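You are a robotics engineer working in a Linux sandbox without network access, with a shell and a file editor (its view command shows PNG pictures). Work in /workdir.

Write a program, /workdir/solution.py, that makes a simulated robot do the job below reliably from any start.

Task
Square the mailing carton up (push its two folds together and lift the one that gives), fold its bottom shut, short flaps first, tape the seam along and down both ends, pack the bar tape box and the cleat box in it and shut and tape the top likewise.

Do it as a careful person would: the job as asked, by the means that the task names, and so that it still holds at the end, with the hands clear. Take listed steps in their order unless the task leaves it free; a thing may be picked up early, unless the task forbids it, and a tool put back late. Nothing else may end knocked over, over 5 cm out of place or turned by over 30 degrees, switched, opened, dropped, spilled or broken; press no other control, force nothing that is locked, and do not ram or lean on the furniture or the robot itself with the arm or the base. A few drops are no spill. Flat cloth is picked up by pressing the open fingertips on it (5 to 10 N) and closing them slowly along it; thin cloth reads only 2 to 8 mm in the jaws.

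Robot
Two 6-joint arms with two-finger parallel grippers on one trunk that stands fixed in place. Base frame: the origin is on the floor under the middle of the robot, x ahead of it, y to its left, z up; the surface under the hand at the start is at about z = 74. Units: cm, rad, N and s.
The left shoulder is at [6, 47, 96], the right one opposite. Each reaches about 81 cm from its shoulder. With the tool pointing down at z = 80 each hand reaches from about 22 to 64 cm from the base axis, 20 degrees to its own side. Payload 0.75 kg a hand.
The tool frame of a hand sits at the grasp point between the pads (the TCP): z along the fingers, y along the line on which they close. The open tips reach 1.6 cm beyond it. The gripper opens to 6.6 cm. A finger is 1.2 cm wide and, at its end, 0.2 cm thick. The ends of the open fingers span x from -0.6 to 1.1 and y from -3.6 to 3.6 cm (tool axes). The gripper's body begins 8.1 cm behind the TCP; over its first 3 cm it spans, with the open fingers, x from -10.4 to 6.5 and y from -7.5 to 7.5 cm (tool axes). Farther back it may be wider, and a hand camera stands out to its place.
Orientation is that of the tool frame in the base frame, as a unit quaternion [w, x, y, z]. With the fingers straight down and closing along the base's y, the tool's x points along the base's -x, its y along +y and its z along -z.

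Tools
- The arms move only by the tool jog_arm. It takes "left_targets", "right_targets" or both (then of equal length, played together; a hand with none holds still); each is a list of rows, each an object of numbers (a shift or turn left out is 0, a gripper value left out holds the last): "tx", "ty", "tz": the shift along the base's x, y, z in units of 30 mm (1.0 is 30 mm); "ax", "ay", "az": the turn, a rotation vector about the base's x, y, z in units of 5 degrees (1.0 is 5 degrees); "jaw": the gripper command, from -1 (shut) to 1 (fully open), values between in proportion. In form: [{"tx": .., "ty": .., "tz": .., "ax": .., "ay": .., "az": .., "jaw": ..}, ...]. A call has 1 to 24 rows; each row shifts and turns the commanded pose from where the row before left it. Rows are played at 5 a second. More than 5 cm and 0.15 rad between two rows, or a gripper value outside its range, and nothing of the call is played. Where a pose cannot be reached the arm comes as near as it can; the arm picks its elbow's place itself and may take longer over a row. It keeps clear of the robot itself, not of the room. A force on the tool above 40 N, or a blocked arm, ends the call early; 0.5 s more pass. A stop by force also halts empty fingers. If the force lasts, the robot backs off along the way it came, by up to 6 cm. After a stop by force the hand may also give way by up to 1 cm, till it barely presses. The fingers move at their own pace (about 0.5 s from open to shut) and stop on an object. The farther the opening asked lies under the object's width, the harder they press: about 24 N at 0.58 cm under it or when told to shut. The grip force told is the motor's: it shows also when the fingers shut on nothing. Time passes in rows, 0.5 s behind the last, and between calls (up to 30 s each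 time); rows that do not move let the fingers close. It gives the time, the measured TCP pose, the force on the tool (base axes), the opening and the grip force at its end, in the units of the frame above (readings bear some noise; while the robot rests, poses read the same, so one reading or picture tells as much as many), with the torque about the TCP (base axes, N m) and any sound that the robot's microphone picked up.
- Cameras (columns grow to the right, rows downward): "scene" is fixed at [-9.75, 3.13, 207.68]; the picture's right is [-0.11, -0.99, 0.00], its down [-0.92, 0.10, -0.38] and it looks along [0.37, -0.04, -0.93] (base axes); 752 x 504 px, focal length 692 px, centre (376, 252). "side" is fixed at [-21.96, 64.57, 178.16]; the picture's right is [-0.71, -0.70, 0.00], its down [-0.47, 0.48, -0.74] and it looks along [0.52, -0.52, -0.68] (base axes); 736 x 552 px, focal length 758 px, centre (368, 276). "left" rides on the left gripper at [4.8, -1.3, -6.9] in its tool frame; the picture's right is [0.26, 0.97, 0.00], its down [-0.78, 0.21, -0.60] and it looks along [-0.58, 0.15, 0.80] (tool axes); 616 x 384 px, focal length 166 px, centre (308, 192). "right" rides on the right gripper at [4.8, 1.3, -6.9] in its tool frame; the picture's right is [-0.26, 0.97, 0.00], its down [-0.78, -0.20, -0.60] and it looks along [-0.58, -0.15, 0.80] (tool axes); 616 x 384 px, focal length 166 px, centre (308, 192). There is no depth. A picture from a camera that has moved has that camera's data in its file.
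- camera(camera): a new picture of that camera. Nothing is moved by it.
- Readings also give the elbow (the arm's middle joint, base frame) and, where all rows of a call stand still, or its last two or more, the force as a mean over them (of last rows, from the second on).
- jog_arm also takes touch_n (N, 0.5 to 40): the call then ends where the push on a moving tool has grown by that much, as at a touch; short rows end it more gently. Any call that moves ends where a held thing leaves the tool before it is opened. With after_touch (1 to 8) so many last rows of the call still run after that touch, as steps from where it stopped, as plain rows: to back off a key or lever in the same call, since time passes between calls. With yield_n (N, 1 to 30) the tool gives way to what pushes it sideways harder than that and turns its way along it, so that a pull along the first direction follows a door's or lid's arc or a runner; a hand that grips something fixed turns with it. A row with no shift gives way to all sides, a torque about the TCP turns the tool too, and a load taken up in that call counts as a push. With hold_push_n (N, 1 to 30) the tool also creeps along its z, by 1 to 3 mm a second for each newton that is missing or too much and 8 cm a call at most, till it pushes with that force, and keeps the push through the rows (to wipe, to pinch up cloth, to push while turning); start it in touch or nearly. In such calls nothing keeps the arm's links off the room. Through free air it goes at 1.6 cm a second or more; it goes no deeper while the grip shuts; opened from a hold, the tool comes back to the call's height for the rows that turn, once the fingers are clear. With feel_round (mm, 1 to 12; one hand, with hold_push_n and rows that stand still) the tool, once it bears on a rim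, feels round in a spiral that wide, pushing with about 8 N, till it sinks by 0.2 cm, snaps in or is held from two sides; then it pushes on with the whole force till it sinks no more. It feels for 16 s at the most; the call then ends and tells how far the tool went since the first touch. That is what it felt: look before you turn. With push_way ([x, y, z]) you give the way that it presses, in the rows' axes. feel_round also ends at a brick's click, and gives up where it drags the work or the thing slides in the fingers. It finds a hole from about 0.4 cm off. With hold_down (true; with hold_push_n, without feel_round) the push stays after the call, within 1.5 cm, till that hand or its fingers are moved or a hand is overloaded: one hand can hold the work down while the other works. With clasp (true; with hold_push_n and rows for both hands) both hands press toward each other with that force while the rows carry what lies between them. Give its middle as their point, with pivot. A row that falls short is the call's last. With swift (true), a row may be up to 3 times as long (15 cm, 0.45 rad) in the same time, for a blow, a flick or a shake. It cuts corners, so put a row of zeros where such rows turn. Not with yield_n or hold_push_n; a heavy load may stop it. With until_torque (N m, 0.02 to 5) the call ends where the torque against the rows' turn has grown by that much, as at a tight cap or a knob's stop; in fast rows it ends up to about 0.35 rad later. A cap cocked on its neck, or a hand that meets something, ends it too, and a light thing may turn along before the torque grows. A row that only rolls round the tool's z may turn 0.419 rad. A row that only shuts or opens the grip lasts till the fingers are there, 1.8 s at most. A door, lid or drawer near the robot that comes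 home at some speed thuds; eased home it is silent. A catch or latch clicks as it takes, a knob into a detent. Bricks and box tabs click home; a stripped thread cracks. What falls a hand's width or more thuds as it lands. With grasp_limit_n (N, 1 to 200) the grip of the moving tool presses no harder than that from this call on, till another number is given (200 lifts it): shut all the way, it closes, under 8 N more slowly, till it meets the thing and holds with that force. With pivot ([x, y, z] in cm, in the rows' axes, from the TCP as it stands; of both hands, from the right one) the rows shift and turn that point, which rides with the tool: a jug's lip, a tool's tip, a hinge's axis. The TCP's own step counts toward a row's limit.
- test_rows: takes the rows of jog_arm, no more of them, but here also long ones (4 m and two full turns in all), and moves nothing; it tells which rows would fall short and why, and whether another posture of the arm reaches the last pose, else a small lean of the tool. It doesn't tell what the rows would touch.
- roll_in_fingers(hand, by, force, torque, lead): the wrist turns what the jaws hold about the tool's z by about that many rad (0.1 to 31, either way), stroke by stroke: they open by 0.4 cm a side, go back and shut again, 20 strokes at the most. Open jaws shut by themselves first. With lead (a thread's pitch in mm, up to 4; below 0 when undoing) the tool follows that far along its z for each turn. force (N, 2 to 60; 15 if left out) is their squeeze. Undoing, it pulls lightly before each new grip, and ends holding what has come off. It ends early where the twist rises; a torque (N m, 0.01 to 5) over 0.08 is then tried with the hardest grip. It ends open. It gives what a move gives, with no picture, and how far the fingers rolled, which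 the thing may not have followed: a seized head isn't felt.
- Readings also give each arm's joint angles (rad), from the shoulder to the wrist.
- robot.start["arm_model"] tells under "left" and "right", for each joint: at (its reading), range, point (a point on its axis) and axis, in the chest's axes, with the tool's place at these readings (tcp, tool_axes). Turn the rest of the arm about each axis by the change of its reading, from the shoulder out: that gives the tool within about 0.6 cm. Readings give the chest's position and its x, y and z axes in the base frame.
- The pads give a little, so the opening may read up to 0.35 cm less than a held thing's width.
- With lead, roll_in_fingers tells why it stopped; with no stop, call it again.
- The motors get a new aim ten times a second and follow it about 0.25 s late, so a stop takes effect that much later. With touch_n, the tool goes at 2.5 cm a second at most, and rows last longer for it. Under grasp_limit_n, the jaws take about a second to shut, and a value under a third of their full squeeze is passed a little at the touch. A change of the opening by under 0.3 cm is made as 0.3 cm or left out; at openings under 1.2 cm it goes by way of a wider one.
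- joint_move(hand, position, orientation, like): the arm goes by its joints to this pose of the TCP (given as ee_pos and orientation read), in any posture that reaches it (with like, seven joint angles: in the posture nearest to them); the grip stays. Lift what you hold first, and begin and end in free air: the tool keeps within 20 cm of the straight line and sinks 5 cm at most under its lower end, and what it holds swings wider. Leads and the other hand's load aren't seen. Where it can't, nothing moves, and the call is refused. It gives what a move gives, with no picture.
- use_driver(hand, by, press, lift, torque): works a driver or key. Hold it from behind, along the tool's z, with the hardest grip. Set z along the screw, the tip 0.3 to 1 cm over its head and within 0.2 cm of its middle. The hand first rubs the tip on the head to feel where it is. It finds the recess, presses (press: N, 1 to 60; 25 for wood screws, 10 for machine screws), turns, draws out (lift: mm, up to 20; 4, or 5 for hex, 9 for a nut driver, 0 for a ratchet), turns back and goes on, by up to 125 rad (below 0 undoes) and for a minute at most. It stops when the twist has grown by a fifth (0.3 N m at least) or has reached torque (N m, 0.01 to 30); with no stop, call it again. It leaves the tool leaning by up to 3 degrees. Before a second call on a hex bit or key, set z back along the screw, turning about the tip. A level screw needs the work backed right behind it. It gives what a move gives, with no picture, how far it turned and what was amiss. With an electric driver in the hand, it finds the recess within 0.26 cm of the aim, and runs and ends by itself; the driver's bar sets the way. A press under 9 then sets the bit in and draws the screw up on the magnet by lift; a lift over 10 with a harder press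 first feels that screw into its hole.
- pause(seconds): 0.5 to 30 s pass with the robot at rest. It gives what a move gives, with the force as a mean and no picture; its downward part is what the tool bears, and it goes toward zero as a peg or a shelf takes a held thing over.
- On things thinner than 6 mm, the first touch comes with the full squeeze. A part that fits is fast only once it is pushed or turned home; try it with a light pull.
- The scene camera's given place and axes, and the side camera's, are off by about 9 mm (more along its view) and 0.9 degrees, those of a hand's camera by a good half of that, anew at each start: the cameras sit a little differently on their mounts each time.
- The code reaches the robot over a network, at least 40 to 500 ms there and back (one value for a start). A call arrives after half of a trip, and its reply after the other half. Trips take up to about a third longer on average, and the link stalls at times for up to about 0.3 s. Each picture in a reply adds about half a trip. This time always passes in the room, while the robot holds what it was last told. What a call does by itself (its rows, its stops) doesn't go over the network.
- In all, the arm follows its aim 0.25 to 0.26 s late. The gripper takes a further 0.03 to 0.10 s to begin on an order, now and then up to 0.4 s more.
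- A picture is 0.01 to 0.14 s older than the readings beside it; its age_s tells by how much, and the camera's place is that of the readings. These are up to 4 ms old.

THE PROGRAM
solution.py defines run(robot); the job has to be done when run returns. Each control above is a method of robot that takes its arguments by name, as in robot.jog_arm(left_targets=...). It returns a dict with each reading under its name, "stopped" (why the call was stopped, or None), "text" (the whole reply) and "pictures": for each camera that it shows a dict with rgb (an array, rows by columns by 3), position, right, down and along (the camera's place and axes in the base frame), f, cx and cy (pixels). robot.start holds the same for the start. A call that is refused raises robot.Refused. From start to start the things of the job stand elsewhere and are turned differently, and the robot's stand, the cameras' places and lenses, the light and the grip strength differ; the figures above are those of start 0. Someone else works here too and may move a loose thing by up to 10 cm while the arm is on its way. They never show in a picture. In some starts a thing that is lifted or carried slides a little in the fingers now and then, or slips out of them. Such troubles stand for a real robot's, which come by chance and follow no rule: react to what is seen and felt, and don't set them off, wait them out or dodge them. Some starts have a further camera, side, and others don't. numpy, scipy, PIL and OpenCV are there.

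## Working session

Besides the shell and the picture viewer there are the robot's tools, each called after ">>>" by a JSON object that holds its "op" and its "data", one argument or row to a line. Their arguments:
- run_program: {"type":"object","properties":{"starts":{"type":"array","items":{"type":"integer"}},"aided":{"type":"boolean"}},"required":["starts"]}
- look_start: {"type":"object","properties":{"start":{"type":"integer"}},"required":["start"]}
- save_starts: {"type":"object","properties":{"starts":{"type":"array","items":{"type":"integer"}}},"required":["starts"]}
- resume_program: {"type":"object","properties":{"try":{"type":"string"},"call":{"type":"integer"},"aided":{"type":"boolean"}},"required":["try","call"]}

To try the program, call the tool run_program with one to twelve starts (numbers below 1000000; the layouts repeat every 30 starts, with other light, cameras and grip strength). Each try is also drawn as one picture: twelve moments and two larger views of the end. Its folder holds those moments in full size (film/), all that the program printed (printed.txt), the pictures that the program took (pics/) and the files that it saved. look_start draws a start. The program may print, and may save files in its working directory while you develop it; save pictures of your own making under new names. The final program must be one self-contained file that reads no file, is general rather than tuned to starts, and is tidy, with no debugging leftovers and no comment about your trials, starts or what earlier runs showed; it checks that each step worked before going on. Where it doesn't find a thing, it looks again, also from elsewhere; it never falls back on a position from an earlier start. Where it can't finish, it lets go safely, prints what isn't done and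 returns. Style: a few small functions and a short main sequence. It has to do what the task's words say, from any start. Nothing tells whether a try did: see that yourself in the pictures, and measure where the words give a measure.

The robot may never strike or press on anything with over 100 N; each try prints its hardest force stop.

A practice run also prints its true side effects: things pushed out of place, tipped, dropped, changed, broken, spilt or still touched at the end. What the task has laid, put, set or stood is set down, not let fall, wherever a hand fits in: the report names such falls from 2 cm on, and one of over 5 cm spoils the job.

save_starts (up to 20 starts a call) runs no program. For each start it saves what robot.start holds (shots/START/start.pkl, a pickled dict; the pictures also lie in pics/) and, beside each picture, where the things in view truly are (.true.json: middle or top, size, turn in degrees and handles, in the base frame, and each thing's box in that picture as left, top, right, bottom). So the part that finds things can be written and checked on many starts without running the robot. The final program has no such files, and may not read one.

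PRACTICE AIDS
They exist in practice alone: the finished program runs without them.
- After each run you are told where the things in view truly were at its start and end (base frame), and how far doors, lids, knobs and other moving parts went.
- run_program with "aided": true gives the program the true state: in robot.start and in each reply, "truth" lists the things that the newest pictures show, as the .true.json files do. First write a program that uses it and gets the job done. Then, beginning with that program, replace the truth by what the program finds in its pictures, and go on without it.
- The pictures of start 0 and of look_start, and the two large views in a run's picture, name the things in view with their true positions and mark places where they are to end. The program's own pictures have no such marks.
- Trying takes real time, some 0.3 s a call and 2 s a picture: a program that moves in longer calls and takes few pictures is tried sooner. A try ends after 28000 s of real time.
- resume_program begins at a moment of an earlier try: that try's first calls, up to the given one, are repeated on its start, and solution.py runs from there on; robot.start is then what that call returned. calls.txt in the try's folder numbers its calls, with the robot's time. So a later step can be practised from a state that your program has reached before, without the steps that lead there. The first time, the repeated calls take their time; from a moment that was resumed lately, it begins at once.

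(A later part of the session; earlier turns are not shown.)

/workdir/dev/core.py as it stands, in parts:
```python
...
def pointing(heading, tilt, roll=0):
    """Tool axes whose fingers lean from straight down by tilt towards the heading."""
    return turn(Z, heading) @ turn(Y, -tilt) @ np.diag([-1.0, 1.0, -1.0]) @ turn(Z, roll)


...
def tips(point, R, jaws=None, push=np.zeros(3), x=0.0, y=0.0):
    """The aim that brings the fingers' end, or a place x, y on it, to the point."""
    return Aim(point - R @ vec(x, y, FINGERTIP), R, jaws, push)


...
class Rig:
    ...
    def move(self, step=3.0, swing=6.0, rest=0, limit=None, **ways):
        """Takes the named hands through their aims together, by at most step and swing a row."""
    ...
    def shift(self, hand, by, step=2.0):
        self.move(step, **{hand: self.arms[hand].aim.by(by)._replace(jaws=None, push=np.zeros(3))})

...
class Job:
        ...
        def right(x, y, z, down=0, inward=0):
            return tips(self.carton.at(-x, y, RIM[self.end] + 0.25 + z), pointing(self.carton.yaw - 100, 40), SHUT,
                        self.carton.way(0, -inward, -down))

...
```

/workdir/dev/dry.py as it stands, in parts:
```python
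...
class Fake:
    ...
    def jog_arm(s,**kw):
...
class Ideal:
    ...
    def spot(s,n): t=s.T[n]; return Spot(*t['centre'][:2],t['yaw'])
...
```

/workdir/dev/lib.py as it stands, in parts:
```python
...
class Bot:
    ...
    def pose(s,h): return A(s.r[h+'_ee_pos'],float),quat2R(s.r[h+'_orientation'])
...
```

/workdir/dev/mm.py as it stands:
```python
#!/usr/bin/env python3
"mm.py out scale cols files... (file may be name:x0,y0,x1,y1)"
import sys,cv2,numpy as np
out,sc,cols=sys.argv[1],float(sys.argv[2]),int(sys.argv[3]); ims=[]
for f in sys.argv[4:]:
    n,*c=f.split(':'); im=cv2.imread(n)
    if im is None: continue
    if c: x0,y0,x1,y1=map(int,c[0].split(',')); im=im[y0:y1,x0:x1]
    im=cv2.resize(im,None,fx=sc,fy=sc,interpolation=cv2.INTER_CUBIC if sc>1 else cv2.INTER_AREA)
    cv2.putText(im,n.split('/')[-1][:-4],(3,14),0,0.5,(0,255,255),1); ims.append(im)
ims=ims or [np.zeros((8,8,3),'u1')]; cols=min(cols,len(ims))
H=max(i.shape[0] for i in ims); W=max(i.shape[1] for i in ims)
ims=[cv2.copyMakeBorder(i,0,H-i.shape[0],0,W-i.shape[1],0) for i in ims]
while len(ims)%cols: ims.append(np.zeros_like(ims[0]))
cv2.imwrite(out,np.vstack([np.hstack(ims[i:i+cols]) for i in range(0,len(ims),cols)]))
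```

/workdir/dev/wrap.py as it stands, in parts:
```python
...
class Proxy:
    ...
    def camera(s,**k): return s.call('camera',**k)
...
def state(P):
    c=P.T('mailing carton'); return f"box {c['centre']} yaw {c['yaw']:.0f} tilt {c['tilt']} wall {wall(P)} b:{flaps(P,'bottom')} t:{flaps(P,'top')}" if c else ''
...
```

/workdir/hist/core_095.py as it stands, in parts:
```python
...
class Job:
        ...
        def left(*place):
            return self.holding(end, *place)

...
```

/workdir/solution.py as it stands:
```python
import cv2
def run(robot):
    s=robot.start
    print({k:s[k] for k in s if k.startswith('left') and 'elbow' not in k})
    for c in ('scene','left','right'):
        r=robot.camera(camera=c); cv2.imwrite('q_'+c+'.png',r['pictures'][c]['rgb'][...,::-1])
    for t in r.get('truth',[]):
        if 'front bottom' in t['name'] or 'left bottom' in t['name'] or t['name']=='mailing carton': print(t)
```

>>> {"op": "resume_program", "data": {
  "try": "111_start60",
  "call": 110,
  "aided": true
}}

```text
start 60: the program ran to its end; ended at 246 s after 3 calls; force stops 0; side effects: mail carton front bottom is still touched; picture: runs/112_start60/film.png
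truly, at the start (base frame, cm): mailing carton middle [41.3, -16.9, 74.2], turned -82.0 degrees; bar tape box middle [52.0, 17.0, 76.5], turned -90.0 degrees; mailing carton inside top [36.9, -17.6, 81.3], turned -82.0 degrees; cleat box middle [36.8, 11.1, 75.5], turned -38.0 degrees; mailing carton back wall middle [43.4, -30.7, 75.1], turned to 178.0 degrees (shut 90.0, open 0.0); mailing carton back top flap middle [52.0, -29.5, 75.1], turned to 0.0 degrees (shut 90.0, open 0.0); mailing carton back bottom flap middle [34.9, -32.0, 75.1], turned to 0.0 degrees (shut 90.0, open 0.0); red tape gun middle [47.2, -49.8, 76.9], turned 15.0 degrees; mailing carton front top flap middle [49.9, -15.6, 74.2], turned to 0.0 degrees (shut 90.0, open 0.0); mailing carton left wall middle [40.9, -13.9, 74.8], turned to 2.0 degrees (shut 90.0, open 0.0); mailing carton left bottom flap middle [32.8, -15.1, 74.8], turned to 0.0 degrees (shut 90.0, open 0.0); mailing carton front bottom flap middle [32.8, -18.2, 74.2], turned to 0.0 degrees (shut 90.0, open 0.0); mailing carton left top flap middle [49.1, -12.7, 74.8], turned to 0.0 degrees (shut 90.0, open 0.0); derailleur leaflet middle [78.9, -38.0, 87.3], turned -90.0 degrees; carton leaflet middle [68.0, 18.4, 87.3], turned -89.0 degrees
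truly, at the end (base frame, cm): mailing carton middle [45.5, -3.2, 74.2], turned -94.0 degrees; bar tape box middle [52.2, 28.1, 76.5], turned -90.0 degrees; mailing carton inside top [41.1, -2.9, 81.4], turned -94.0 degrees; cleat box middle [35.7, 27.8, 75.5], turned -90.0 degrees; mailing carton left bottom flap middle [37.5, 0.6, 76.1], turned to 0.9 degrees (shut 90.0, open 0.0); mailing carton front bottom flap middle [36.9, -2.6, 74.2], turned to -0.0 degrees (shut 90.0, open 0.0); mailing carton left wall middle [45.8, 0.0, 76.1], turned to 12.8 degrees (shut 90.0, open 0.0); mailing carton right bottom flap middle [36.1, -19.4, 75.8], turned to 1.4 degrees (shut 90.0, open 0.0); mailing carton back bottom flap middle [36.0, -16.2, 77.8], turned to -1.3 degrees (shut 90.0, open 0.0); mailing carton right wall middle [44.4, -20.1, 75.7], turned to 12.8 degrees (shut 90.0, open 0.0); mailing carton back wall middle [44.6, -16.8, 77.7], turned to 167.2 degrees (shut 90.0, open 0.0); mailing carton left top flap middle [54.0, -0.6, 76.1], turned to 0.0 degrees (shut 90.0, open 0.0); mailing carton front top flap middle [54.2, -3.8, 74.2], turned to 0.7 degrees (shut 90.0, open 0.0); mailing carton right top flap middle [52.6, -20.6, 75.7], turned to -0.0 degrees (shut 90.0, open 0.0); mailing carton back top flap middle [53.2, -17.4, 77.7], turned to 0.0 degrees (shut 90.0, open 0.0); red tape gun middle [47.2, -49.8, 76.9], turned 15.0 degrees
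truly, parts that move: mailing carton back wall turns from 90 (shut) to 0 (open) degrees: 178 at the start, 147.4 to 178 on the way, 167.2 at the end; mailing carton back top flap turns from 90 (shut) to 0 (open) degrees: 0 at the start, 0 to 0 on the way, 0 at the end; mailing carton back bottom flap turns from 90 (shut) to 0 (open) degrees: 0 at the start, -3.2 to 0 on the way, -1.3 at the end; mailing carton front top flap turns from 90 (shut) to 0 (open) degrees: 0 at the start, 0 to 0.7 on the way, 0.7 at the end; mailing carton left wall turns from 90 (shut) to 0 (open) degrees: 2 at the start, 2 to 32.6 on the way, 12.8 at the end; mailing carton left bottom flap turns from 90 (shut) to 0 (open) degrees: 0 at the start, 0 to 4.2 on the way, 0.9 at the end; mailing carton front bottom flap turns from 90 (shut) to 0 (open) degrees: 0 at the start, -2 to 0 on the way, -0 at the end; mailing carton left top flap turns from 90 (shut) to 0 (open) degrees: 0 at the start, 0 to 0 on the way, 0 at the end
{'left_ee_pos': [34.91, 0.68, 77.66], 'left_orientation': [0.288, 0.65, 0.644, 0.28], 'left_force': [-2.6, 4.4, 8.6], 'left_wrist_torque': [0.24, 0.09, 0.12], 'left_grip_width': 6.54, 'left_finger_force': 0.1, 'left_joint angles': [1.271, 0.838, 0.0, 1.485, -1.121, 0.89, 0.473]}
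{'name': 'mailing carton', 'centre': [45.5, -3.2, 74.2], 'size': [20.0, 10.1, 0.4], 'yaw': -94.0, 'tilt': 0, 'foot_top_z': [74.0, 74.4]}
{'name': 'mailing carton left bottom flap', 'centre': [37.5, 0.6, 76.1], 'handles': [[34.7, -1.4, 76.5]], 'moves': 'turns', 'axis': [-0.07, -0.97, 0.22], 'pivot': [41.1, 0.3, 76.1], 'now': 0.9, 'shut_open': [90.0, 0.0]}
{'name': 'mailing carton front bottom flap', 'centre': [36.9, -2.6, 74.2], 'handles': [[34.4, 0.8, 74.2]], 'moves': 'turns', 'axis': [0.07, 1.0, 0.0], 'pivot': [40.5, -2.9, 74.2], 'now': -0.0, 'shut_open': [90.0, 0.0]}
```

View /workdir/m.png

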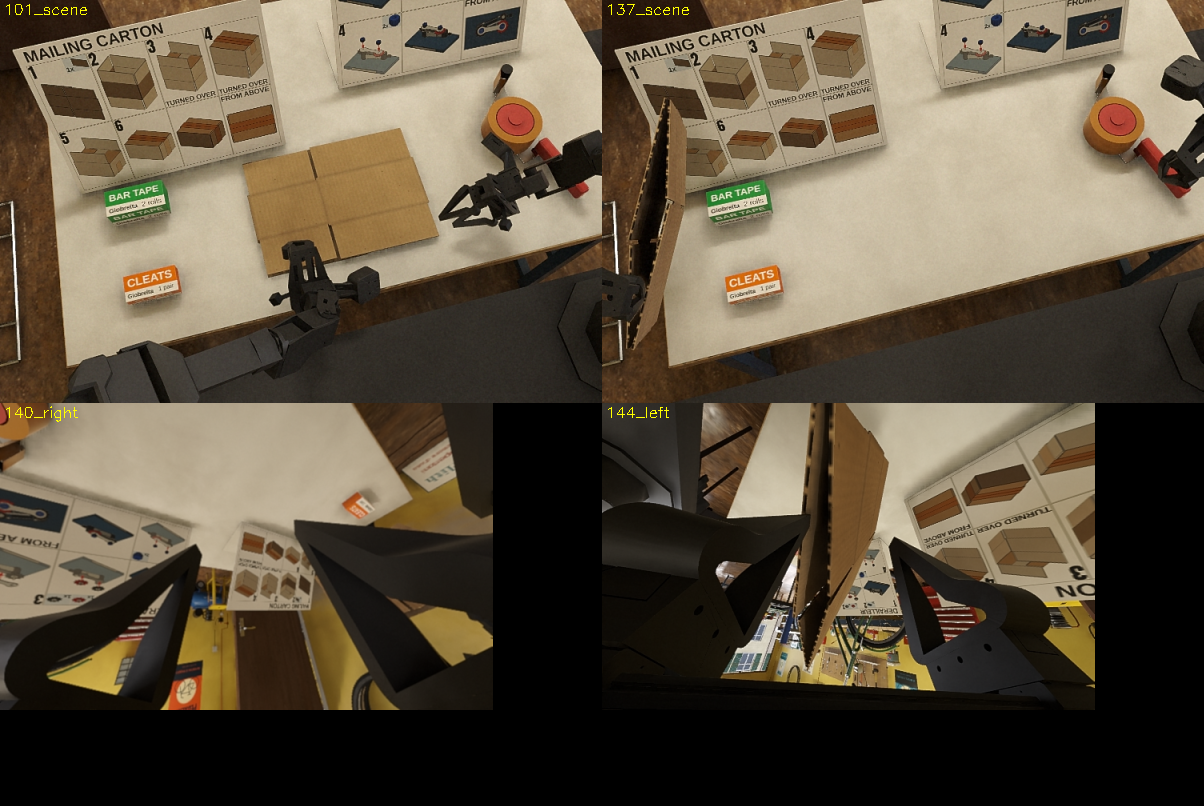

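```bash
cd /workdir && python3 dev/mm.py m.png 1.2 2 runs/112_start60/q_left.png runs/112_start60/q_right.png; grep -n 'loosen' runs/110_start5/moves.txt | tail -18 | cut -c1-120; grep -h 'loosen' runs/110_start[12]/moves.txt runs/109_start9/moves.txt | grep -A4 -B2 ":$(grep -n 'rig.shift("left", front.way(0, 0.3, -1.2)' dev/core.py | cut -d: -f1) " | cut -c1-110
```

```text
54:#84 loosen:950 R [ 32.5 -26.5  78. ] d[-0.1 -0.   0. ] F[-4. -1.  5.] T[-0.12  0.09 -0.02] w6.59
55:#85 loosen:950 R [ 32.5 -26.5  77.7] d[-0.1 -0.   0. ] F[-3. -1.  5.] T[-0.11  0.03 -0.05] w6.59
56:#86 loosen:950 R [ 32.5 -26.5  77.6] d[-0.1 -0.   0.2] F[-5. -5. 11.] T[-0.37  0.18 -0.06] w6.55
57:#87 loosen:950 R [ 32.5 -26.6  77.6] d[-0.  -0.1  0.5] F[-9. -9. 20.] T[-0.56  0.27 -0.02] w6.48
58:#88 loosen:951 L [32.5  2.3 79.3] d[-0.2 -0.  -0.4] F[ 2. -9. -7.] T[-0.14  0.01 -0.09] w6.59 R [ 32.5 -26.5  78.6] d
59:#89 loosen:955 L [33.2  2.5 78.8] d[0.3 0.2 0.3] F[-2.  8.  4.] T[0.11 0.   0.02] w6.59
60:#90 loosen:955 L [33.4  2.5 78.3] d[0.3 0.2 0.3] F[-3.  7.  4.] T[0.06 0.   0.07] w6.59
61:#91 loosen:955 L [33.6  2.4 78.2] d[0.3 0.1 0.3] F[-2.  8.  4.] T[-0.02  0.1  -0.06] w6.59
62:#92 loosen:955 L [33.9  2.5 78.2] d[0.3 0.2 0.3] F[-4.  8.  3.] T[-0.03  0.05  0.11] w6.59
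63:#93 loosen:955 L [34.1  2.5 78.1] d[0.2 0.2 0.2] F[-3.  7.  3.] T[-0.01  0.    0.16] w6.59
64:#94 loosen:955 L [34.5  2.4 78.1] d[0.2 0.1 0.3] F[-3.  9.  4.] T[-0.05  0.02  0.16] w6.59
65:#95 loosen:955 L [34.9  2.3 78.1] d[0.2 0.1 0.3] F[-3.  8.  3.] T[-0.01  0.03  0.18] w6.59
66:#96 loosen:955 L [35.3  2.3 78.2] d[0.2 0.  0.3] F[-4.  8.  4.] T[-0.01 -0.04  0.1 ] w6.59
67:#97 loosen:957 L [35.6  1.9 77.7] d[ 0.2 -0.2  1.1] F[-4.  8. 12.] T[0.21 0.17 0.05] w6.52
68:#98 loosen:959 R [ 33.1 -20.5  85.3] d[ 0.1 -0.6 -0.5] F[ 1. -3. -9.] T[ 0.14 -0.05  0.07] w6.59
69:#100 loosen:961 R [ 32.6 -27.3  80.8] d[ 0.1  0.2 -0. ] F[2. 1. 2.] T[-0.15  0.05 -0.15] w6.59
70:#101 loosen:962 L [32.8  2.5 78.4] d[ 0.2  0.1 -0.1] F[ 4. -9. -5.] T[ 0.04  0.   -0.18] w6.59
71:#102 loosen:963 L [33.7  2.3 91.4] d[ 0.4 -0.1 -0.2] F[-1.  0. -5.] T[-0.1  -0.03 -0.01] w6.59 R [ 32.6 -28.5  87.8] 
#104 loosen:955 L [36.5  1.2 78.3] d[0.2 0.1 0.4] F[-3.  9.  3.] T[-0.03  0.    0.18] w6.6
#105 loosen:955 L [36.9  1.2 78.2] d[0.3 0.1 0.3] F[-3.  9.  3.] T[0.   0.   0.15] w6.6
#106 loosen:957 L [37.2  0.8 77.9] d[ 0.2 -0.3  1.2] F[-6.  9. 10.] T[0.2  0.17 0.1 ] w6.52
#107 loosen:959 R [ 36.3 -21.7  85.5] d[ 0.3 -0.6 -0.5] F[ 0. -4. -9.] T[ 0.13 -0.04  0.04] w6.6
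#109 loosen:961 R [ 35.9 -28.6  80.8] d[0.  0.1 0. ] F[1. 1. 2.] T[-0.09  0.05 -0.19] w6.56
#110 loosen:962 L [34.5  1.3 78.5] d[ 0.4  0.1 -0. ] F[ 4. -9. -6.] T[ 0.    0.04 -0.17] w6.6
#111 loosen:963 L [35.1  0.9 91.5] d[ 0.3 -0.2 -0.2] F[ 1.  1. -5.] T[-0.1  -0.03 -0.06] w6.6 R [ 36.1 -29.6  
--
#111 loosen:955 L [33.9  1.5 78.2] d[-0.1  0.   0.3] F[-4.  8.  4.] T[-0.03  0.03  0.14] w6.6
#112 loosen:955 L [34.3  1.6 78.2] d[-0.2  0.1  0.2] F[-4. 10.  4.] T[-0.02  0.02  0.19] w6.6
#113 loosen:957 L [34.6  1.2 77.9] d[-0.1 -0.4  1.1] F[-5.  8. 13.] T[0.24 0.18 0.06] w6.5
#114 loosen:959 R [ 34.  -21.3  85.4] d[ 0.3 -0.7 -0.6] F[ -0.  -4. -10.] T[ 0.12 -0.01  0.05] w6.6
#116 loosen:961 R [ 33.8 -28.2  80.8] d[0.1 0.  0. ] F[2. 1. 3.] T[-0.11  0.06 -0.13] w6.6
#117 loosen:962 L [32.1  1.6 78.5] d[ 0.2  0.1 -0.1] F[  3. -10.  -6.] T[ 0.    0.04 -0.2 ] w6.6
#118 loosen:963 L [32.5  1.3 91.5] d[-0.1 -0.2 -0.1] F[-1.  0. -4.] T[-0.1  -0.08 -0.05] w6.6 R [ 33.9 -29.2  
--
#105 loosen:953 L [34.8  1.2 78.2] d[0.1 0.1 0.4] F[-3.  8.  3.] T[-0.01  0.01  0.17] w6.59
#106 loosen:955 L [35.1  0.7 77.9] d[ 0.1 -0.3  1.2] F[-5.  7. 10.] T[0.29 0.16 0.07] w6.52
#107 loosen:957 R [ 34.4 -21.7  85.6] d[ 0.2 -0.5 -0.5] F[ 1. -4. -9.] T[ 0.12 -0.04  0.06] w6.59
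#109 loosen:959 R [ 34.1 -28.7  80.8] d[-0.2  0.1  0. ] F[0. 0. 3.] T[-0.11 -0.05 -0.13] w6.59
#110 loosen:960 L [32.3  1.1 78.6] d[0.1 0.1 0.1] F[ 2. -8. -6.] T[ 0.01  0.04 -0.21] w6.59
#111 loosen:961 L [33.   0.8 91.4] d[ 0.1 -0.2 -0.3] F[-1. -0. -4.] T[-0.13 -0.05 -0.07] w6.59 R [ 34.3 -29.7 
```

View /workdir/m.png

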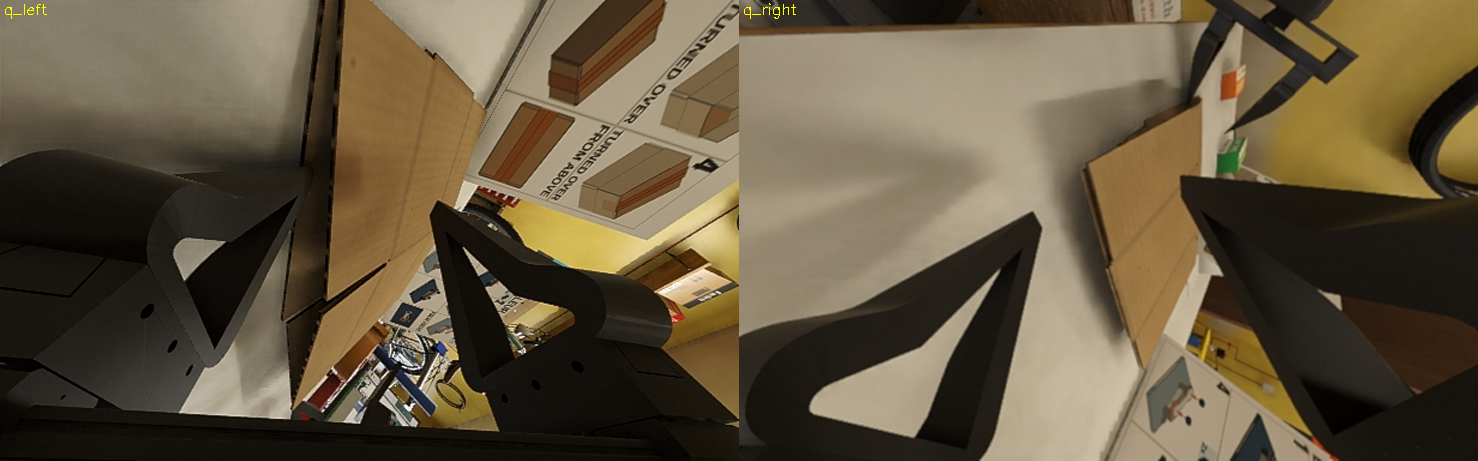

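```bash
cd /workdir
dev/prep tries=1 to=stand
```

```text
(no output)
```

>>> {"op": "run_program", "data": {
  "starts": [60],
  "aided": true
}}

```text
start 60: the program ran to its end; ended at 312 s after 133 calls; force stops 0; side effects: none; picture: runs/113_start60/film.png
truly, at the start (base frame, cm): mailing carton middle [41.3, -16.9, 74.2], turned -82.0 degrees; bar tape box middle [52.0, 17.0, 76.5], turned -90.0 degrees; mailing carton inside top [36.9, -17.6, 81.3], turned -82.0 degrees; cleat box middle [36.8, 11.1, 75.5], turned -38.0 degrees; mailing carton back wall middle [43.4, -30.7, 75.1], turned to 178.0 degrees (shut 90.0, open 0.0); mailing carton back top flap middle [52.0, -29.5, 75.1], turned to 0.0 degrees (shut 90.0, open 0.0); mailing carton back bottom flap middle [34.9, -32.0, 75.1], turned to 0.0 degrees (shut 90.0, open 0.0); red tape gun middle [47.2, -49.8, 76.9], turned 15.0 degrees; mailing carton front top flap middle [49.9, -15.6, 74.2], turned to 0.0 degrees (shut 90.0, open 0.0); mailing carton left wall middle [40.9, -13.9, 74.8], turned to 2.0 degrees (shut 90.0, open 0.0); mailing carton left bottom flap middle [32.8, -15.1, 74.8], turned to 0.0 degrees (shut 90.0, open 0.0); mailing carton front bottom flap middle [32.8, -18.2, 74.2], turned to 0.0 degrees (shut 90.0, open 0.0); mailing carton left top flap middle [49.1, -12.7, 74.8], turned to 0.0 degrees (shut 90.0, open 0.0); derailleur leaflet middle [78.9, -38.0, 87.3], turned -90.0 degrees; carton leaflet middle [68.0, 18.4, 87.3], turned -89.0 degrees
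truly, at the end (base frame, cm): mailing carton middle [46.3, -4.9, 74.2], turned -89.0 degrees; bar tape box middle [52.1, 27.9, 76.5], turned -90.0 degrees; mailing carton inside top [41.9, -4.9, 81.3], turned -89.0 degrees; cleat box middle [35.5, 27.8, 75.5], turned -90.0 degrees; red tape gun middle [47.2, -49.8, 76.9], turned 15.0 degrees; mailing carton right bottom flap middle [38.2, -15.2, 81.3], turned to 1.2 degrees (shut 90.0, open 0.0); mailing carton right wall middle [46.4, -15.2, 81.4], turned to 88.3 degrees (shut 90.0, open 0.0); mailing carton back bottom flap middle [37.7, -5.3, 88.6], turned to -1.0 degrees (shut 90.0, open 0.0); mailing carton back wall middle [46.3, -5.3, 88.5], turned to 91.7 degrees (shut 90.0, open 0.0); mailing carton right top flap middle [54.7, -15.2, 81.3], turned to -0.0 degrees (shut 90.0, open 0.0); mailing carton left bottom flap middle [38.0, 5.0, 81.4], turned to 0.8 degrees (shut 90.0, open 0.0); mailing carton left wall middle [46.3, 5.1, 81.4], turned to 88.3 degrees (shut 90.0, open 0.0)
truly, parts that move: mailing carton back wall turns from 90 (shut) to 0 (open) degrees: 178 at the start, 45 to 178 on the way, 91.7 at the end; mailing carton back top flap turns from 90 (shut) to 0 (open) degrees: 0 at the start, 0 to 0 on the way, 0 at the end; mailing carton back bottom flap turns from 90 (shut) to 0 (open) degrees: 0 at the start, -3.2 to 0 on the way, -1 at the end; mailing carton front top flap turns from 90 (shut) to 0 (open) degrees: 0 at the start, 0 to 0.6 on the way, 0.2 at the end; mailing carton left wall turns from 90 (shut) to 0 (open) degrees: 2 at the start, 2 to 135 on the way, 88.3 at the end; mailing carton left bottom flap turns from 90 (shut) to 0 (open) degrees: 0 at the start, 0 to 4.2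 on the way, 0.8 at the end; mailing carton front bottom flap turns from 90 (shut) to 0 (open) degrees: 0 at the start, -1.9 to 0.4 on the way, 0.3 at the end; mailing carton left top flap turns from 90 (shut) to 0 (open) degrees: 0 at the start, 0 to 0 on the way, 0 at the end
```

```bash
cd /workdir && dev/sum 113; grep 'loosen' runs/113_start60/moves.txt | cut -c1-110 | sed -n '3,40p'
```

```text
##### 113_start60
survey@0: | 2 flat q1.46 (42.0,-22.6,-81.5) e(-0.2,1.2,0.5) | cal 0.83,0.81,0.71,0.65,0.70,0.78,0.90,0.93,0.88,0.72,0.71
clear@34:
square@61: | 62 ly q1.56 (41.4,-16.7,-81.9) a-2/2 fl(42.3,-23.6,-81.8) fl(39.8,-4.7,-78.7) fl(39.2,-4.2,-90.0) fl(44.4,-9.4,-90.7) | 114 ly q1.14 (45.7,-2.8,-94.3) a9/13 | 133 ly q1.16 (46.4,-4.8,-89.9) a90/88 | end 133 real 288
#83 loosen:949 L [32.1  1.3 79. ] d[-0.   0.  -0.1] F[-1.  3.  2.] T[0.12 0.03 0.03] w6.55
#84 loosen:949 L [32.1  1.3 78.6] d[-0.  0. -0.] F[-1.  7.  3.] T[ 0.02  0.09 -0.08] w6.55
#85 loosen:949 L [32.1  1.1 78.5] d[ 0.  -0.2  0.1] F[-1.  7.  4.] T[-0.09  0.04 -0.14] w6.55
#86 loosen:949 L [32.1  1.1 78.2] d[ 0.1 -0.2  0.1] F[-1.  6.  3.] T[0.12 0.   0.05] w6.55
#87 loosen:949 L [32.1  1.1 78. ] d[ 0.1 -0.2  0.2] F[-1.  4.  2.] T[0.12 0.01 0.09] w6.55
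#88 loosen:949 L [32.1  1.1 77.7] d[ 0.  -0.2  0.2] F[-1.  4.  3.] T[ 0.15 -0.02  0.07] w6.55
#89 loosen:949 L [32.1  1.1 77.5] d[ 0.1 -0.2  0.4] F[-2.  8.  8.] T[ 0.13  0.25 -0.1 ] w6.52
#90 loosen:949 L [32.1  1.1 77.5] d[ 0.  -0.2  0.7] F[-4. 10. 10.] T[ 0.16  0.3  -0.14] w6.5
#91 loosen:950 R [ 33.4 -27.6  79.1] d[-0.  -0.1 -0.1] F[-5.  1.  5.] T[-0.04  0.08  0.04] w6.55
#92 loosen:950 R [ 33.4 -27.6  78.8] d[0.1 0.  0.1] F[-4. -0.  4.] T[0.04 0.09 0.04] w6.55
#93 loosen:950 R [ 33.5 -27.6  78.6] d[0.1 0.  0.1] F[-4. -1.  5.] T[0.08 0.08 0.03] w6.55
#94 loosen:950 R [ 33.4 -27.6  78.2] d[0.1 0.  0.1] F[-3. -1.  5.] T[0.09 0.09 0.06] w6.55
#95 loosen:950 R [ 33.5 -27.6  77.9] d[0.2 0.  0.1] F[-3. -2.  4.] T[0.09 0.09 0.03] w6.55
#96 loosen:950 R [ 33.5 -27.6  77.8] d[ 0.1 -0.   0.2] F[-7. -3. 10.] T[-0.25  0.12 -0.14] w6.5
#97 loosen:950 R [ 33.5 -27.7  77.7] d[ 0.1 -0.1  0.5] F[-7. -7. 19.] T[-0.5   0.26 -0.02] w6.42
#98 loosen:951 L [32.   1.2 79.3] d[-0.2 -0.1 -0.4] F[ 2. -8. -6.] T[-0.17  0.   -0.09] w6.55 R [ 33.4 -27.4  
#99 loosen:955 L [32.5  1.3 78.9] d[ 0.2 -0.   0.4] F[-2.  8.  4.] T[0.13 0.02 0.11] w6.55
#100 loosen:955 L [32.7  1.3 78.5] d[ 0.1 -0.   0.4] F[-2.  7.  3.] T[0.12 0.03 0.05] w6.55
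#101 loosen:955 L [32.9  1.3 78.2] d[0.2 0.1 0.4] F[-2.  7.  4.] T[ 0.1  -0.01  0.07] w6.55
#102 loosen:955 L [33.3  1.4 78.2] d[0.2 0.1 0.4] F[-3.  7.  4.] T[0.04 0.05 0.11] w6.55
#103 loosen:955 L [33.5  1.3 78.2] d[ 0.1 -0.   0.4] F[-3.  7.  4.] T[ 0.   -0.01  0.16] w6.55
#104 loosen:955 L [33.8  1.3 78.2] d[ 0.1 -0.   0.4] F[-3.  7.  4.] T[0.02 0.04 0.15] w6.55
#105 loosen:955 L [34.3  1.4 78.2] d[0.1 0.1 0.4] F[-3.  8.  4.] T[-0.03  0.01  0.17] w6.55
#106 loosen:955 L [34.7  1.3 78.1] d[0.1 0.1 0.3] F[-3.  8.  3.] T[-0.01  0.01  0.21] w6.55
#107 loosen:957 L [35.   0.9 77.8] d[ 0.2 -0.3  1.2] F[-5.  8. 11.] T[ 0.19  0.18 -0.03] w6.48
#108 loosen:959 R [ 33.6 -21.5  85.5] d[ 0.1 -0.6 -0.4] F[-0. -4. -9.] T[ 0.12 -0.02  0.02] w6.59
#110 loosen:961 R [ 33.4 -28.5  80.9] d[0.  0.1 0.1] F[2. 1. 3.] T[-0.1   0.05 -0.16] w6.55
#111 loosen:962 L [32.2  1.4 78.4] d[0.2 0.1 0. ] F[ 3. -7. -5.] T[-0.01  0.02 -0.16] w6.55
#112 loosen:963 L [33.   1.  91.5] d[ 0.3 -0.3 -0.2] F[ 0. -1. -5.] T[-0.12 -0.03 -0.04] w6.55 R [ 33.4 -29.5 
```

```bash
cd /workdir && cat > solution.py <<'E'
import cv2
def run(robot):
    def show(s,t):
        r=robot.camera(camera='left'); cv2.imwrite('q_'+t+'.png',r['pictures']['left']['rgb'][...,::-1]); r=robot.camera(camera='scene')
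        print(t,s['left_ee_pos'],s['left_force'],s['left_grip_width'],[(x['centre'],x.get('yaw'),x.get('now')) for x in r['truth'] if x['name'] in('mailing carton','mailing carton front bottom flap')])
    show(robot.start,'0')
    show(robot.jog_arm(left_targets=[dict(tz=.2)]*2),'1')
    show(robot.jog_arm(left_targets=[dict(tz=.1)]*2),'2')
    show(robot.jog_arm(left_targets=[dict(tx=-.25,tz=.05)]*4),'3')
E
```

```text
(no output)
```

>>> {"op": "resume_program", "data": {
  "try": "111_start60",
  "call": 107,
  "aided": true
}}

```text
start 60: the program ran to its end; ended at 240 s after 11 calls; force stops 0; side effects: none; picture: runs/114_start60/film.png
truly, at the start (base frame, cm): mailing carton middle [41.3, -16.9, 74.2], turned -82.0 degrees; bar tape box middle [52.0, 17.0, 76.5], turned -90.0 degrees; mailing carton inside top [36.9, -17.6, 81.3], turned -82.0 degrees; cleat box middle [36.8, 11.1, 75.5], turned -38.0 degrees; mailing carton back wall middle [43.4, -30.7, 75.1], turned to 178.0 degrees (shut 90.0, open 0.0); mailing carton back top flap middle [52.0, -29.5, 75.1], turned to 0.0 degrees (shut 90.0, open 0.0); mailing carton back bottom flap middle [34.9, -32.0, 75.1], turned to 0.0 degrees (shut 90.0, open 0.0); red tape gun middle [47.2, -49.8, 76.9], turned 15.0 degrees; mailing carton front top flap middle [49.9, -15.6, 74.2], turned to 0.0 degrees (shut 90.0, open 0.0); mailing carton left wall middle [40.9, -13.9, 74.8], turned to 2.0 degrees (shut 90.0, open 0.0); mailing carton left bottom flap middle [32.8, -15.1, 74.8], turned to 0.0 degrees (shut 90.0, open 0.0); mailing carton front bottom flap middle [32.8, -18.2, 74.2], turned to 0.0 degrees (shut 90.0, open 0.0); mailing carton left top flap middle [49.1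, -12.7, 74.8], turned to 0.0 degrees (shut 90.0, open 0.0); derailleur leaflet middle [78.9, -38.0, 87.3], turned -90.0 degrees; carton leaflet middle [68.0, 18.4, 87.3], turned -89.0 degrees
truly, at the end (base frame, cm): mailing carton middle [45.4, -3.1, 74.2], turned -94.0 degrees; bar tape box middle [52.2, 28.1, 76.5], turned -90.0 degrees; mailing carton inside top [40.9, -2.8, 81.4], turned -94.0 degrees; cleat box middle [35.7, 27.8, 75.5], turned -90.0 degrees; mailing carton left bottom flap middle [37.3, 0.5, 74.8], turned to 0.1 degrees (shut 90.0, open 0.0); mailing carton front bottom flap middle [36.8, -2.5, 74.2], turned to -0.0 degrees (shut 90.0, open 0.0); mailing carton right bottom flap middle [36.1, -19.5, 74.4], turned to -0.0 degrees (shut 90.0, open 0.0); mailing carton back bottom flap middle [35.9, -16.5, 75.1], turned to 0.0 degrees (shut 90.0, open 0.0); mailing carton left wall middle [45.6, -0.1, 74.8], turned to 2.0 degrees (shut 90.0, open 0.0); mailing carton right wall middle [44.3, -20.0, 74.4], turned to 2.0 degrees (shut 90.0, open 0.0); mailing carton back wall middle [44.5, -17.0, 75.1], turned to 178.0 degrees (shut 90.0, open 0.0); mailing carton right top flap middle [52.5, -20.5, 74.4], turned to -0.0 degrees (shut 90.0, open 0.0); mailing carton left top flap middle [53.8, -0.6, 74.8], turned to 0.0 degrees (shut 90.0, open 0.0); mailing carton front top flap middle [54.0, -3.6, 74.2], turned to 0.0 degrees (shut 90.0, open 0.0); mailing carton back top flap middle [53.1, -17.6, 75.1], turned to 0.0 degrees (shut 90.0, open 0.0); red tape gun middle [47.2, -49.8, 76.9], turned 15.0 degrees
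truly, parts that move: mailing carton back wall turns from 90 (shut) to 0 (open) degrees: 178 at the start, 178 to 178 on the way, 178 at the end; mailing carton back top flap turns from 90 (shut) to 0 (open) degrees: 0 at the start, 0 to 0 on the way, 0 at the end; mailing carton back bottom flap turns from 90 (shut) to 0 (open) degrees: 0 at the start, 0 to 0 on the way, 0 at the end; mailing carton front top flap turns from 90 (shut) to 0 (open) degrees: 0 at the start, 0 to 0 on the way, 0 at the end; mailing carton left wall turns from 90 (shut) to 0 (open) degrees: 2 at the start, 2 to 2 on the way, 2 at the end; mailing carton left bottom flap turns from 90 (shut) to 0 (open) degrees: 0 at the start, 0 to 0.1 on the way, 0.1 at the end; mailing carton front bottom flap turns from 90 (shut) to 0 (open) degrees: 0 at the start, 0 to 0 on the way, -0 at the end; mailing carton left top flap turns from 90 (shut) to 0 (open) degrees: 0 at the start, 0 to 0 on the way, 0 at the end
0 [34.7, 0.72, 77.7] [-4.4, 8.0, 10.8] 6.54 [([45.4, -3.1, 74.2], -94.0, None), ([36.8, -2.6, 74.2], None, -0.0)]
1 [34.72, 0.69, 77.72] [0.2, -1.3, 0.5] 6.55 [([45.4, -3.1, 74.2], -94.0, None), ([36.8, -2.6, 74.2], None, -0.0)]
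2 [34.73, 0.83, 77.75] [1.5, -5.1, -3.9] 6.57 [([45.4, -3.1, 74.2], -94.0, None), ([36.8, -2.5, 74.2], None, -0.0)]
3 [32.19, 1.06, 78.33] [2.9, -7.7, -6.1] 6.59 [([45.4, -3.1, 74.2], -94.0, None), ([36.8, -2.5, 74.2], None, -0.0)]
```

```bash
cd /workdir; grep -h "pin_axes, wedge_axes =\|front.at(.*, y, z), pin_axes" hist/core_*.py | uniq -c | head -20
```

```text
      1         pin_axes, wedge_axes = pointing(front.yaw + 90, 48, 90), pointing(front.yaw + 180, 50, 90)
      1             return tips(front.at(-3.5, y, z), pin_axes, OPEN, y=-3.5 * np.sign(pin_axes[2, 1]))
      1         pin_axes, wedge_axes = pointing(front.yaw + 90, 48, 90), pointing(front.yaw + 180, 50, 90)
      1             return tips(front.at(-3.5, y, z), pin_axes, OPEN, y=-3.5 * np.sign(pin_axes[2, 1]))
      1         pin_axes, wedge_axes = pointing(front.yaw + 90, 48, 90), pointing(front.yaw + 180, 50, 90)
      1             return tips(front.at(-3.5, y, z), pin_axes, OPEN, y=-3.5 * np.sign(pin_axes[2, 1]))
      1         pin_axes, wedge_axes = pointing(front.yaw + 90, 48, 90), pointing(front.yaw + 180, 50, 90)
      1             return tips(front.at(-3.5, y, z), pin_axes, OPEN, y=-3.5 * np.sign(pin_axes[2, 1]))
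      1         pin_axes, wedge_axes = pointing(front.yaw + 90, 48, 90), pointing(front.yaw + 180, 50, 90)
      1             return tips(front.at(-3.5, y, z), pin_axes, OPEN, y=-3.5 * np.sign(pin_axes[2, 1]))
      1         pin_axes, wedge_axes = pointing(front.yaw + 90, 48, 90), pointing(front.yaw + 180, 55, 90)
      1             return tips(front.at(-3.5, y, z), pin_axes, OPEN, y=-3.5 * np.sign(pin_axes[2, 1]))
      1         pin_axes, wedge_axes = pointing(front.yaw + 90, 48, 90), pointing(front.yaw + 180, 55, 90)
      1             return tips(front.at(-3.5, y, z), pin_axes, OPEN, y=-3.5 * np.sign(pin_axes[2, 1]))
      1         pin_axes, wedge_axes = pointing(front.yaw + 90, 48, 90), pointing(front.yaw + 180, 55, 90)
      1             return tips(front.at(-3.5, y, z), pin_axes, OPEN, y=-3.5 * np.sign(pin_axes[2, 1]))
      1         pin_axes, wedge_axes = pointing(front.yaw + 90, 48, 90), pointing(front.yaw + 180, 55, 90)
      1             return tips(front.at(-3.5, y, z), pin_axes, OPEN, y=-3.5 * np.sign(pin_axes[2, 1]))
      1         pin_axes, wedge_axes = pointing(front.yaw + 90, 48, 90), pointing(front.yaw + 180, 55, 90)
      1             return tips(front.at(-3.5, y, z), pin_axes, OPEN, y=-3.5 * np.sign(pin_axes[2, 1]))
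```

```bash
cd /workdir && cat > /tmp/x1.py <<'E'
rig=job.rig
def show(t):
    P.tag='x'+t; P.camera(camera='left'); P.camera(camera='scene'); r=P.last
    print(t,np.round(rig.left.pose.p,2),r['left_force'],np.round(rig.right.pose.p,1),r['right_force'],state(P))
show('0'); front=spot(P,'mailing carton')
rig.shift('left',0.2*Z)
R=pointing(50,38,40)
a=tips(front.at(-1,4,0.9),R,SHUT)
rig.fly(right=[rig.right.aim.by(8*Z),a.by(7*Z)]); show('1')
rig.move(1.0,right=[a,a._replace(push=-15*Z)]); show('2')
for k in range(4):
    rig.shift('left',front.way(0,-0.8,0.1),0.8); show('3%d'%k)
rig.shift('right',6*Z); rig.shift('left',4*Z); show('4')
E
dev/prep from=113_start60:square call=110 to=square "x=exec(open('/tmp/x1.py').read(),{**globals(),**locals()})"
```

```text
resume 113_start60 call 61
```

>>> {"op": "resume_program", "data": {
  "try": "111_start60",
  "call": 110,
  "aided": true
}}

```text
start 60: the program ran to its end; ended at 263 s after 25 calls; force stops 0; side effects: mail carton front bottom is still touched; picture: runs/115_start60/film.png
truly, at the start (base frame, cm): mailing carton middle [41.3, -16.9, 74.2], turned -82.0 degrees; bar tape box middle [52.0, 17.0, 76.5], turned -90.0 degrees; mailing carton inside top [36.9, -17.6, 81.3], turned -82.0 degrees; cleat box middle [36.8, 11.1, 75.5], turned -38.0 degrees; mailing carton back wall middle [43.4, -30.7, 75.1], turned to 178.0 degrees (shut 90.0, open 0.0); mailing carton back top flap middle [52.0, -29.5, 75.1], turned to 0.0 degrees (shut 90.0, open 0.0); mailing carton back bottom flap middle [34.9, -32.0, 75.1], turned to 0.0 degrees (shut 90.0, open 0.0); red tape gun middle [47.2, -49.8, 76.9], turned 15.0 degrees; mailing carton front top flap middle [49.9, -15.6, 74.2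], turned to 0.0 degrees (shut 90.0, open 0.0); mailing carton left wall middle [40.9, -13.9, 74.8], turned to 2.0 degrees (shut 90.0, open 0.0); mailing carton left bottom flap middle [32.8, -15.1, 74.8], turned to 0.0 degrees (shut 90.0, open 0.0); mailing carton front bottom flap middle [32.8, -18.2, 74.2], turned to 0.0 degrees (shut 90.0, open 0.0); mailing carton left top flap middle [49.1, -12.7, 74.8], turned to 0.0 degrees (shut 90.0, open 0.0); derailleur leaflet middle [78.9, -38.0, 87.3], turned -90.0 degrees; carton leaflet middle [68.0, 18.4, 87.3], turned -89.0 degrees
truly, at the end (base frame, cm): mailing carton middle [42.2, -2.5, 75.7], turned -94.0 degrees; bar tape box middle [52.2, 28.1, 76.5], turned -90.0 degrees; mailing carton inside top [38.7, -2.2, 83.3], turned -94.0 degrees; cleat box middle [35.7, 27.8, 75.5], turned -90.0 degrees; mailing carton left bottom flap middle [34.4, 1.1, 77.6], turned to 0.1 degrees (shut 90.0, open 0.0); mailing carton front bottom flap middle [33.7, -1.9, 76.8], turned to 0.4 degrees (shut 90.0, open 0.0); mailing carton left top flap middle [50.7, 0.0, 75.6], turned to -0.0 degrees (shut 90.0, open 0.0); mailing carton front top flap middle [50.7, -3.1, 74.6], turned to 0.3 degrees (shut 90.0, open 0.0); mailing carton left wall middle [42.5, 0.5, 76.6], turned to 4.6 degrees (shut 90.0, open 0.0); mailing carton back top flap middle [49.9, -17.0, 76.2], turned to 0.0 degrees (shut 90.0, open 0.0); mailing carton back wall middle [41.4, -16.4, 77.2], turned to 175.4 degrees (shut 90.0, open 0.0); mailing carton back bottom flap middle [32.8, -15.8, 78.4], turned to -1.3 degrees (shut 90.0, open 0.0); mailing carton right top flap middle [49.2, -20.0, 75.3], turned to 0.0 degrees (shut 90.0, open 0.0); mailing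 carton right bottom flap middle [32.9, -18.8, 77.4], turned to 1.3 degrees (shut 90.0, open 0.0); carton leaflet middle [68.0, 18.4, 87.3], turned -89.0 degrees
truly, parts that move: mailing carton back wall turns from 90 (shut) to 0 (open) degrees: 178 at the start, 167.2 to 178 on the way, 175.4 at the end; mailing carton back top flap turns from 90 (shut) to 0 (open) degrees: 0 at the start, 0 to 0 on the way, 0 at the end; mailing carton back bottom flap turns from 90 (shut) to 0 (open) degrees: 0 at the start, -1.3 to 0 on the way, -1.3 at the end; mailing carton front top flap turns from 90 (shut) to 0 (open) degrees: 0 at the start, 0 to 0.7 on the way, 0.3 at the end; mailing carton left wall turns from 90 (shut) to 0 (open) degrees: 2 at the start, 2 to 12.8 on the way, 4.6 at the end; mailing carton left bottom flap turns from 90 (shut) to 0 (open) degrees: 0 at the start, 0 to 0.9 on the way, 0.1 at the end; mailing carton front bottom flap turns from 90 (shut) to 0 (open) degrees: 0 at the start, 0 to 0.4 on the way, 0.4 at the end; mailing carton left top flap turns from 90 (shut) to 0 (open) degrees: 0 at the start, 0 to 0 on the way, -0 at the end
```

```bash
cd /workdir && cat runs/115*/log.txt | cut -c1-200
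```

```text
0 [34.95  0.58 77.82] [-2.6, 4.4, 8.6] [ 33.3 -28.5  80.9] [0.5, 1.5, 3.5] box [45.5, -3.2, 74.2] yaw -94 tilt 0 wall 12.8 b:1,1,-0,-1 t:0,-0,1,0
1 [34.96  0.57 77.82] [0.7, -5.1, 2.7] [48.3 -3.9 81.8] [-5.7, -6.5, 2.3] box [45.5, -3.2, 74.2] yaw -94 tilt 0 wall 12.8 b:1,1,-0,-1 t:0,-0,1,0
2 [35.03  0.57 77.8 ] [1.8, -5.4, 2.0] [49.3 -3.1 76.7] [-10.4, -11.8, 27.0] box [45.6, -3.2, 74.2] yaw -94 tilt 0 wall 2.0 b:0,1,-0,-1 t:-0,-0,0,0
30 [35.01  0.66 77.81] [7.0, -11.1, -0.7] [49.3 -3.  76.7] [-9.8, -10.0, 26.3] box [45.6, -3.1, 74.2] yaw -94 tilt 0 wall 2.0 b:0,1,-0,-1 t:-0,-0,0,0
31 [34.87  0.9  77.81] [11.0, -12.7, -2.0] [49.2 -2.8 76.7] [-7.0, -6.5, 24.7] box [45.5, -2.9, 74.2] yaw -94 tilt 0 wall 2.0 b:0,1,-0,-1 t:-0,-0,0,0
32 [34.5   1.26 77.8 ] [12.2, -11.9, -3.2] [48.8 -2.4 76.7] [-6.3, -6.5, 23.4] box [45.1, -2.5, 74.2] yaw -94 tilt 0 wall 2.0 b:0,1,-0,-1 t:-0,-0,0,0
33 [34.1   1.58 77.81] [12.6, -11.4, -6.0] [48.5 -2.  76.7] [-6.3, -6.0, 23.2] box [44.7, -2.1, 74.2] yaw -94 tilt 0 wall 2.0 b:0,1,0,-1 t:-0,-0,0,0
4 [31.82  1.22 80.81] [2.1, -6.0, -5.6] [48.6 -3.  81.4] [1.8, 2.8, -4.7] box [42.2, -2.5, 75.7] yaw -94 tilt 7 wall 4.6 b:0,1,0,-1 t:-0,0,0,0
end 135 real 26
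```

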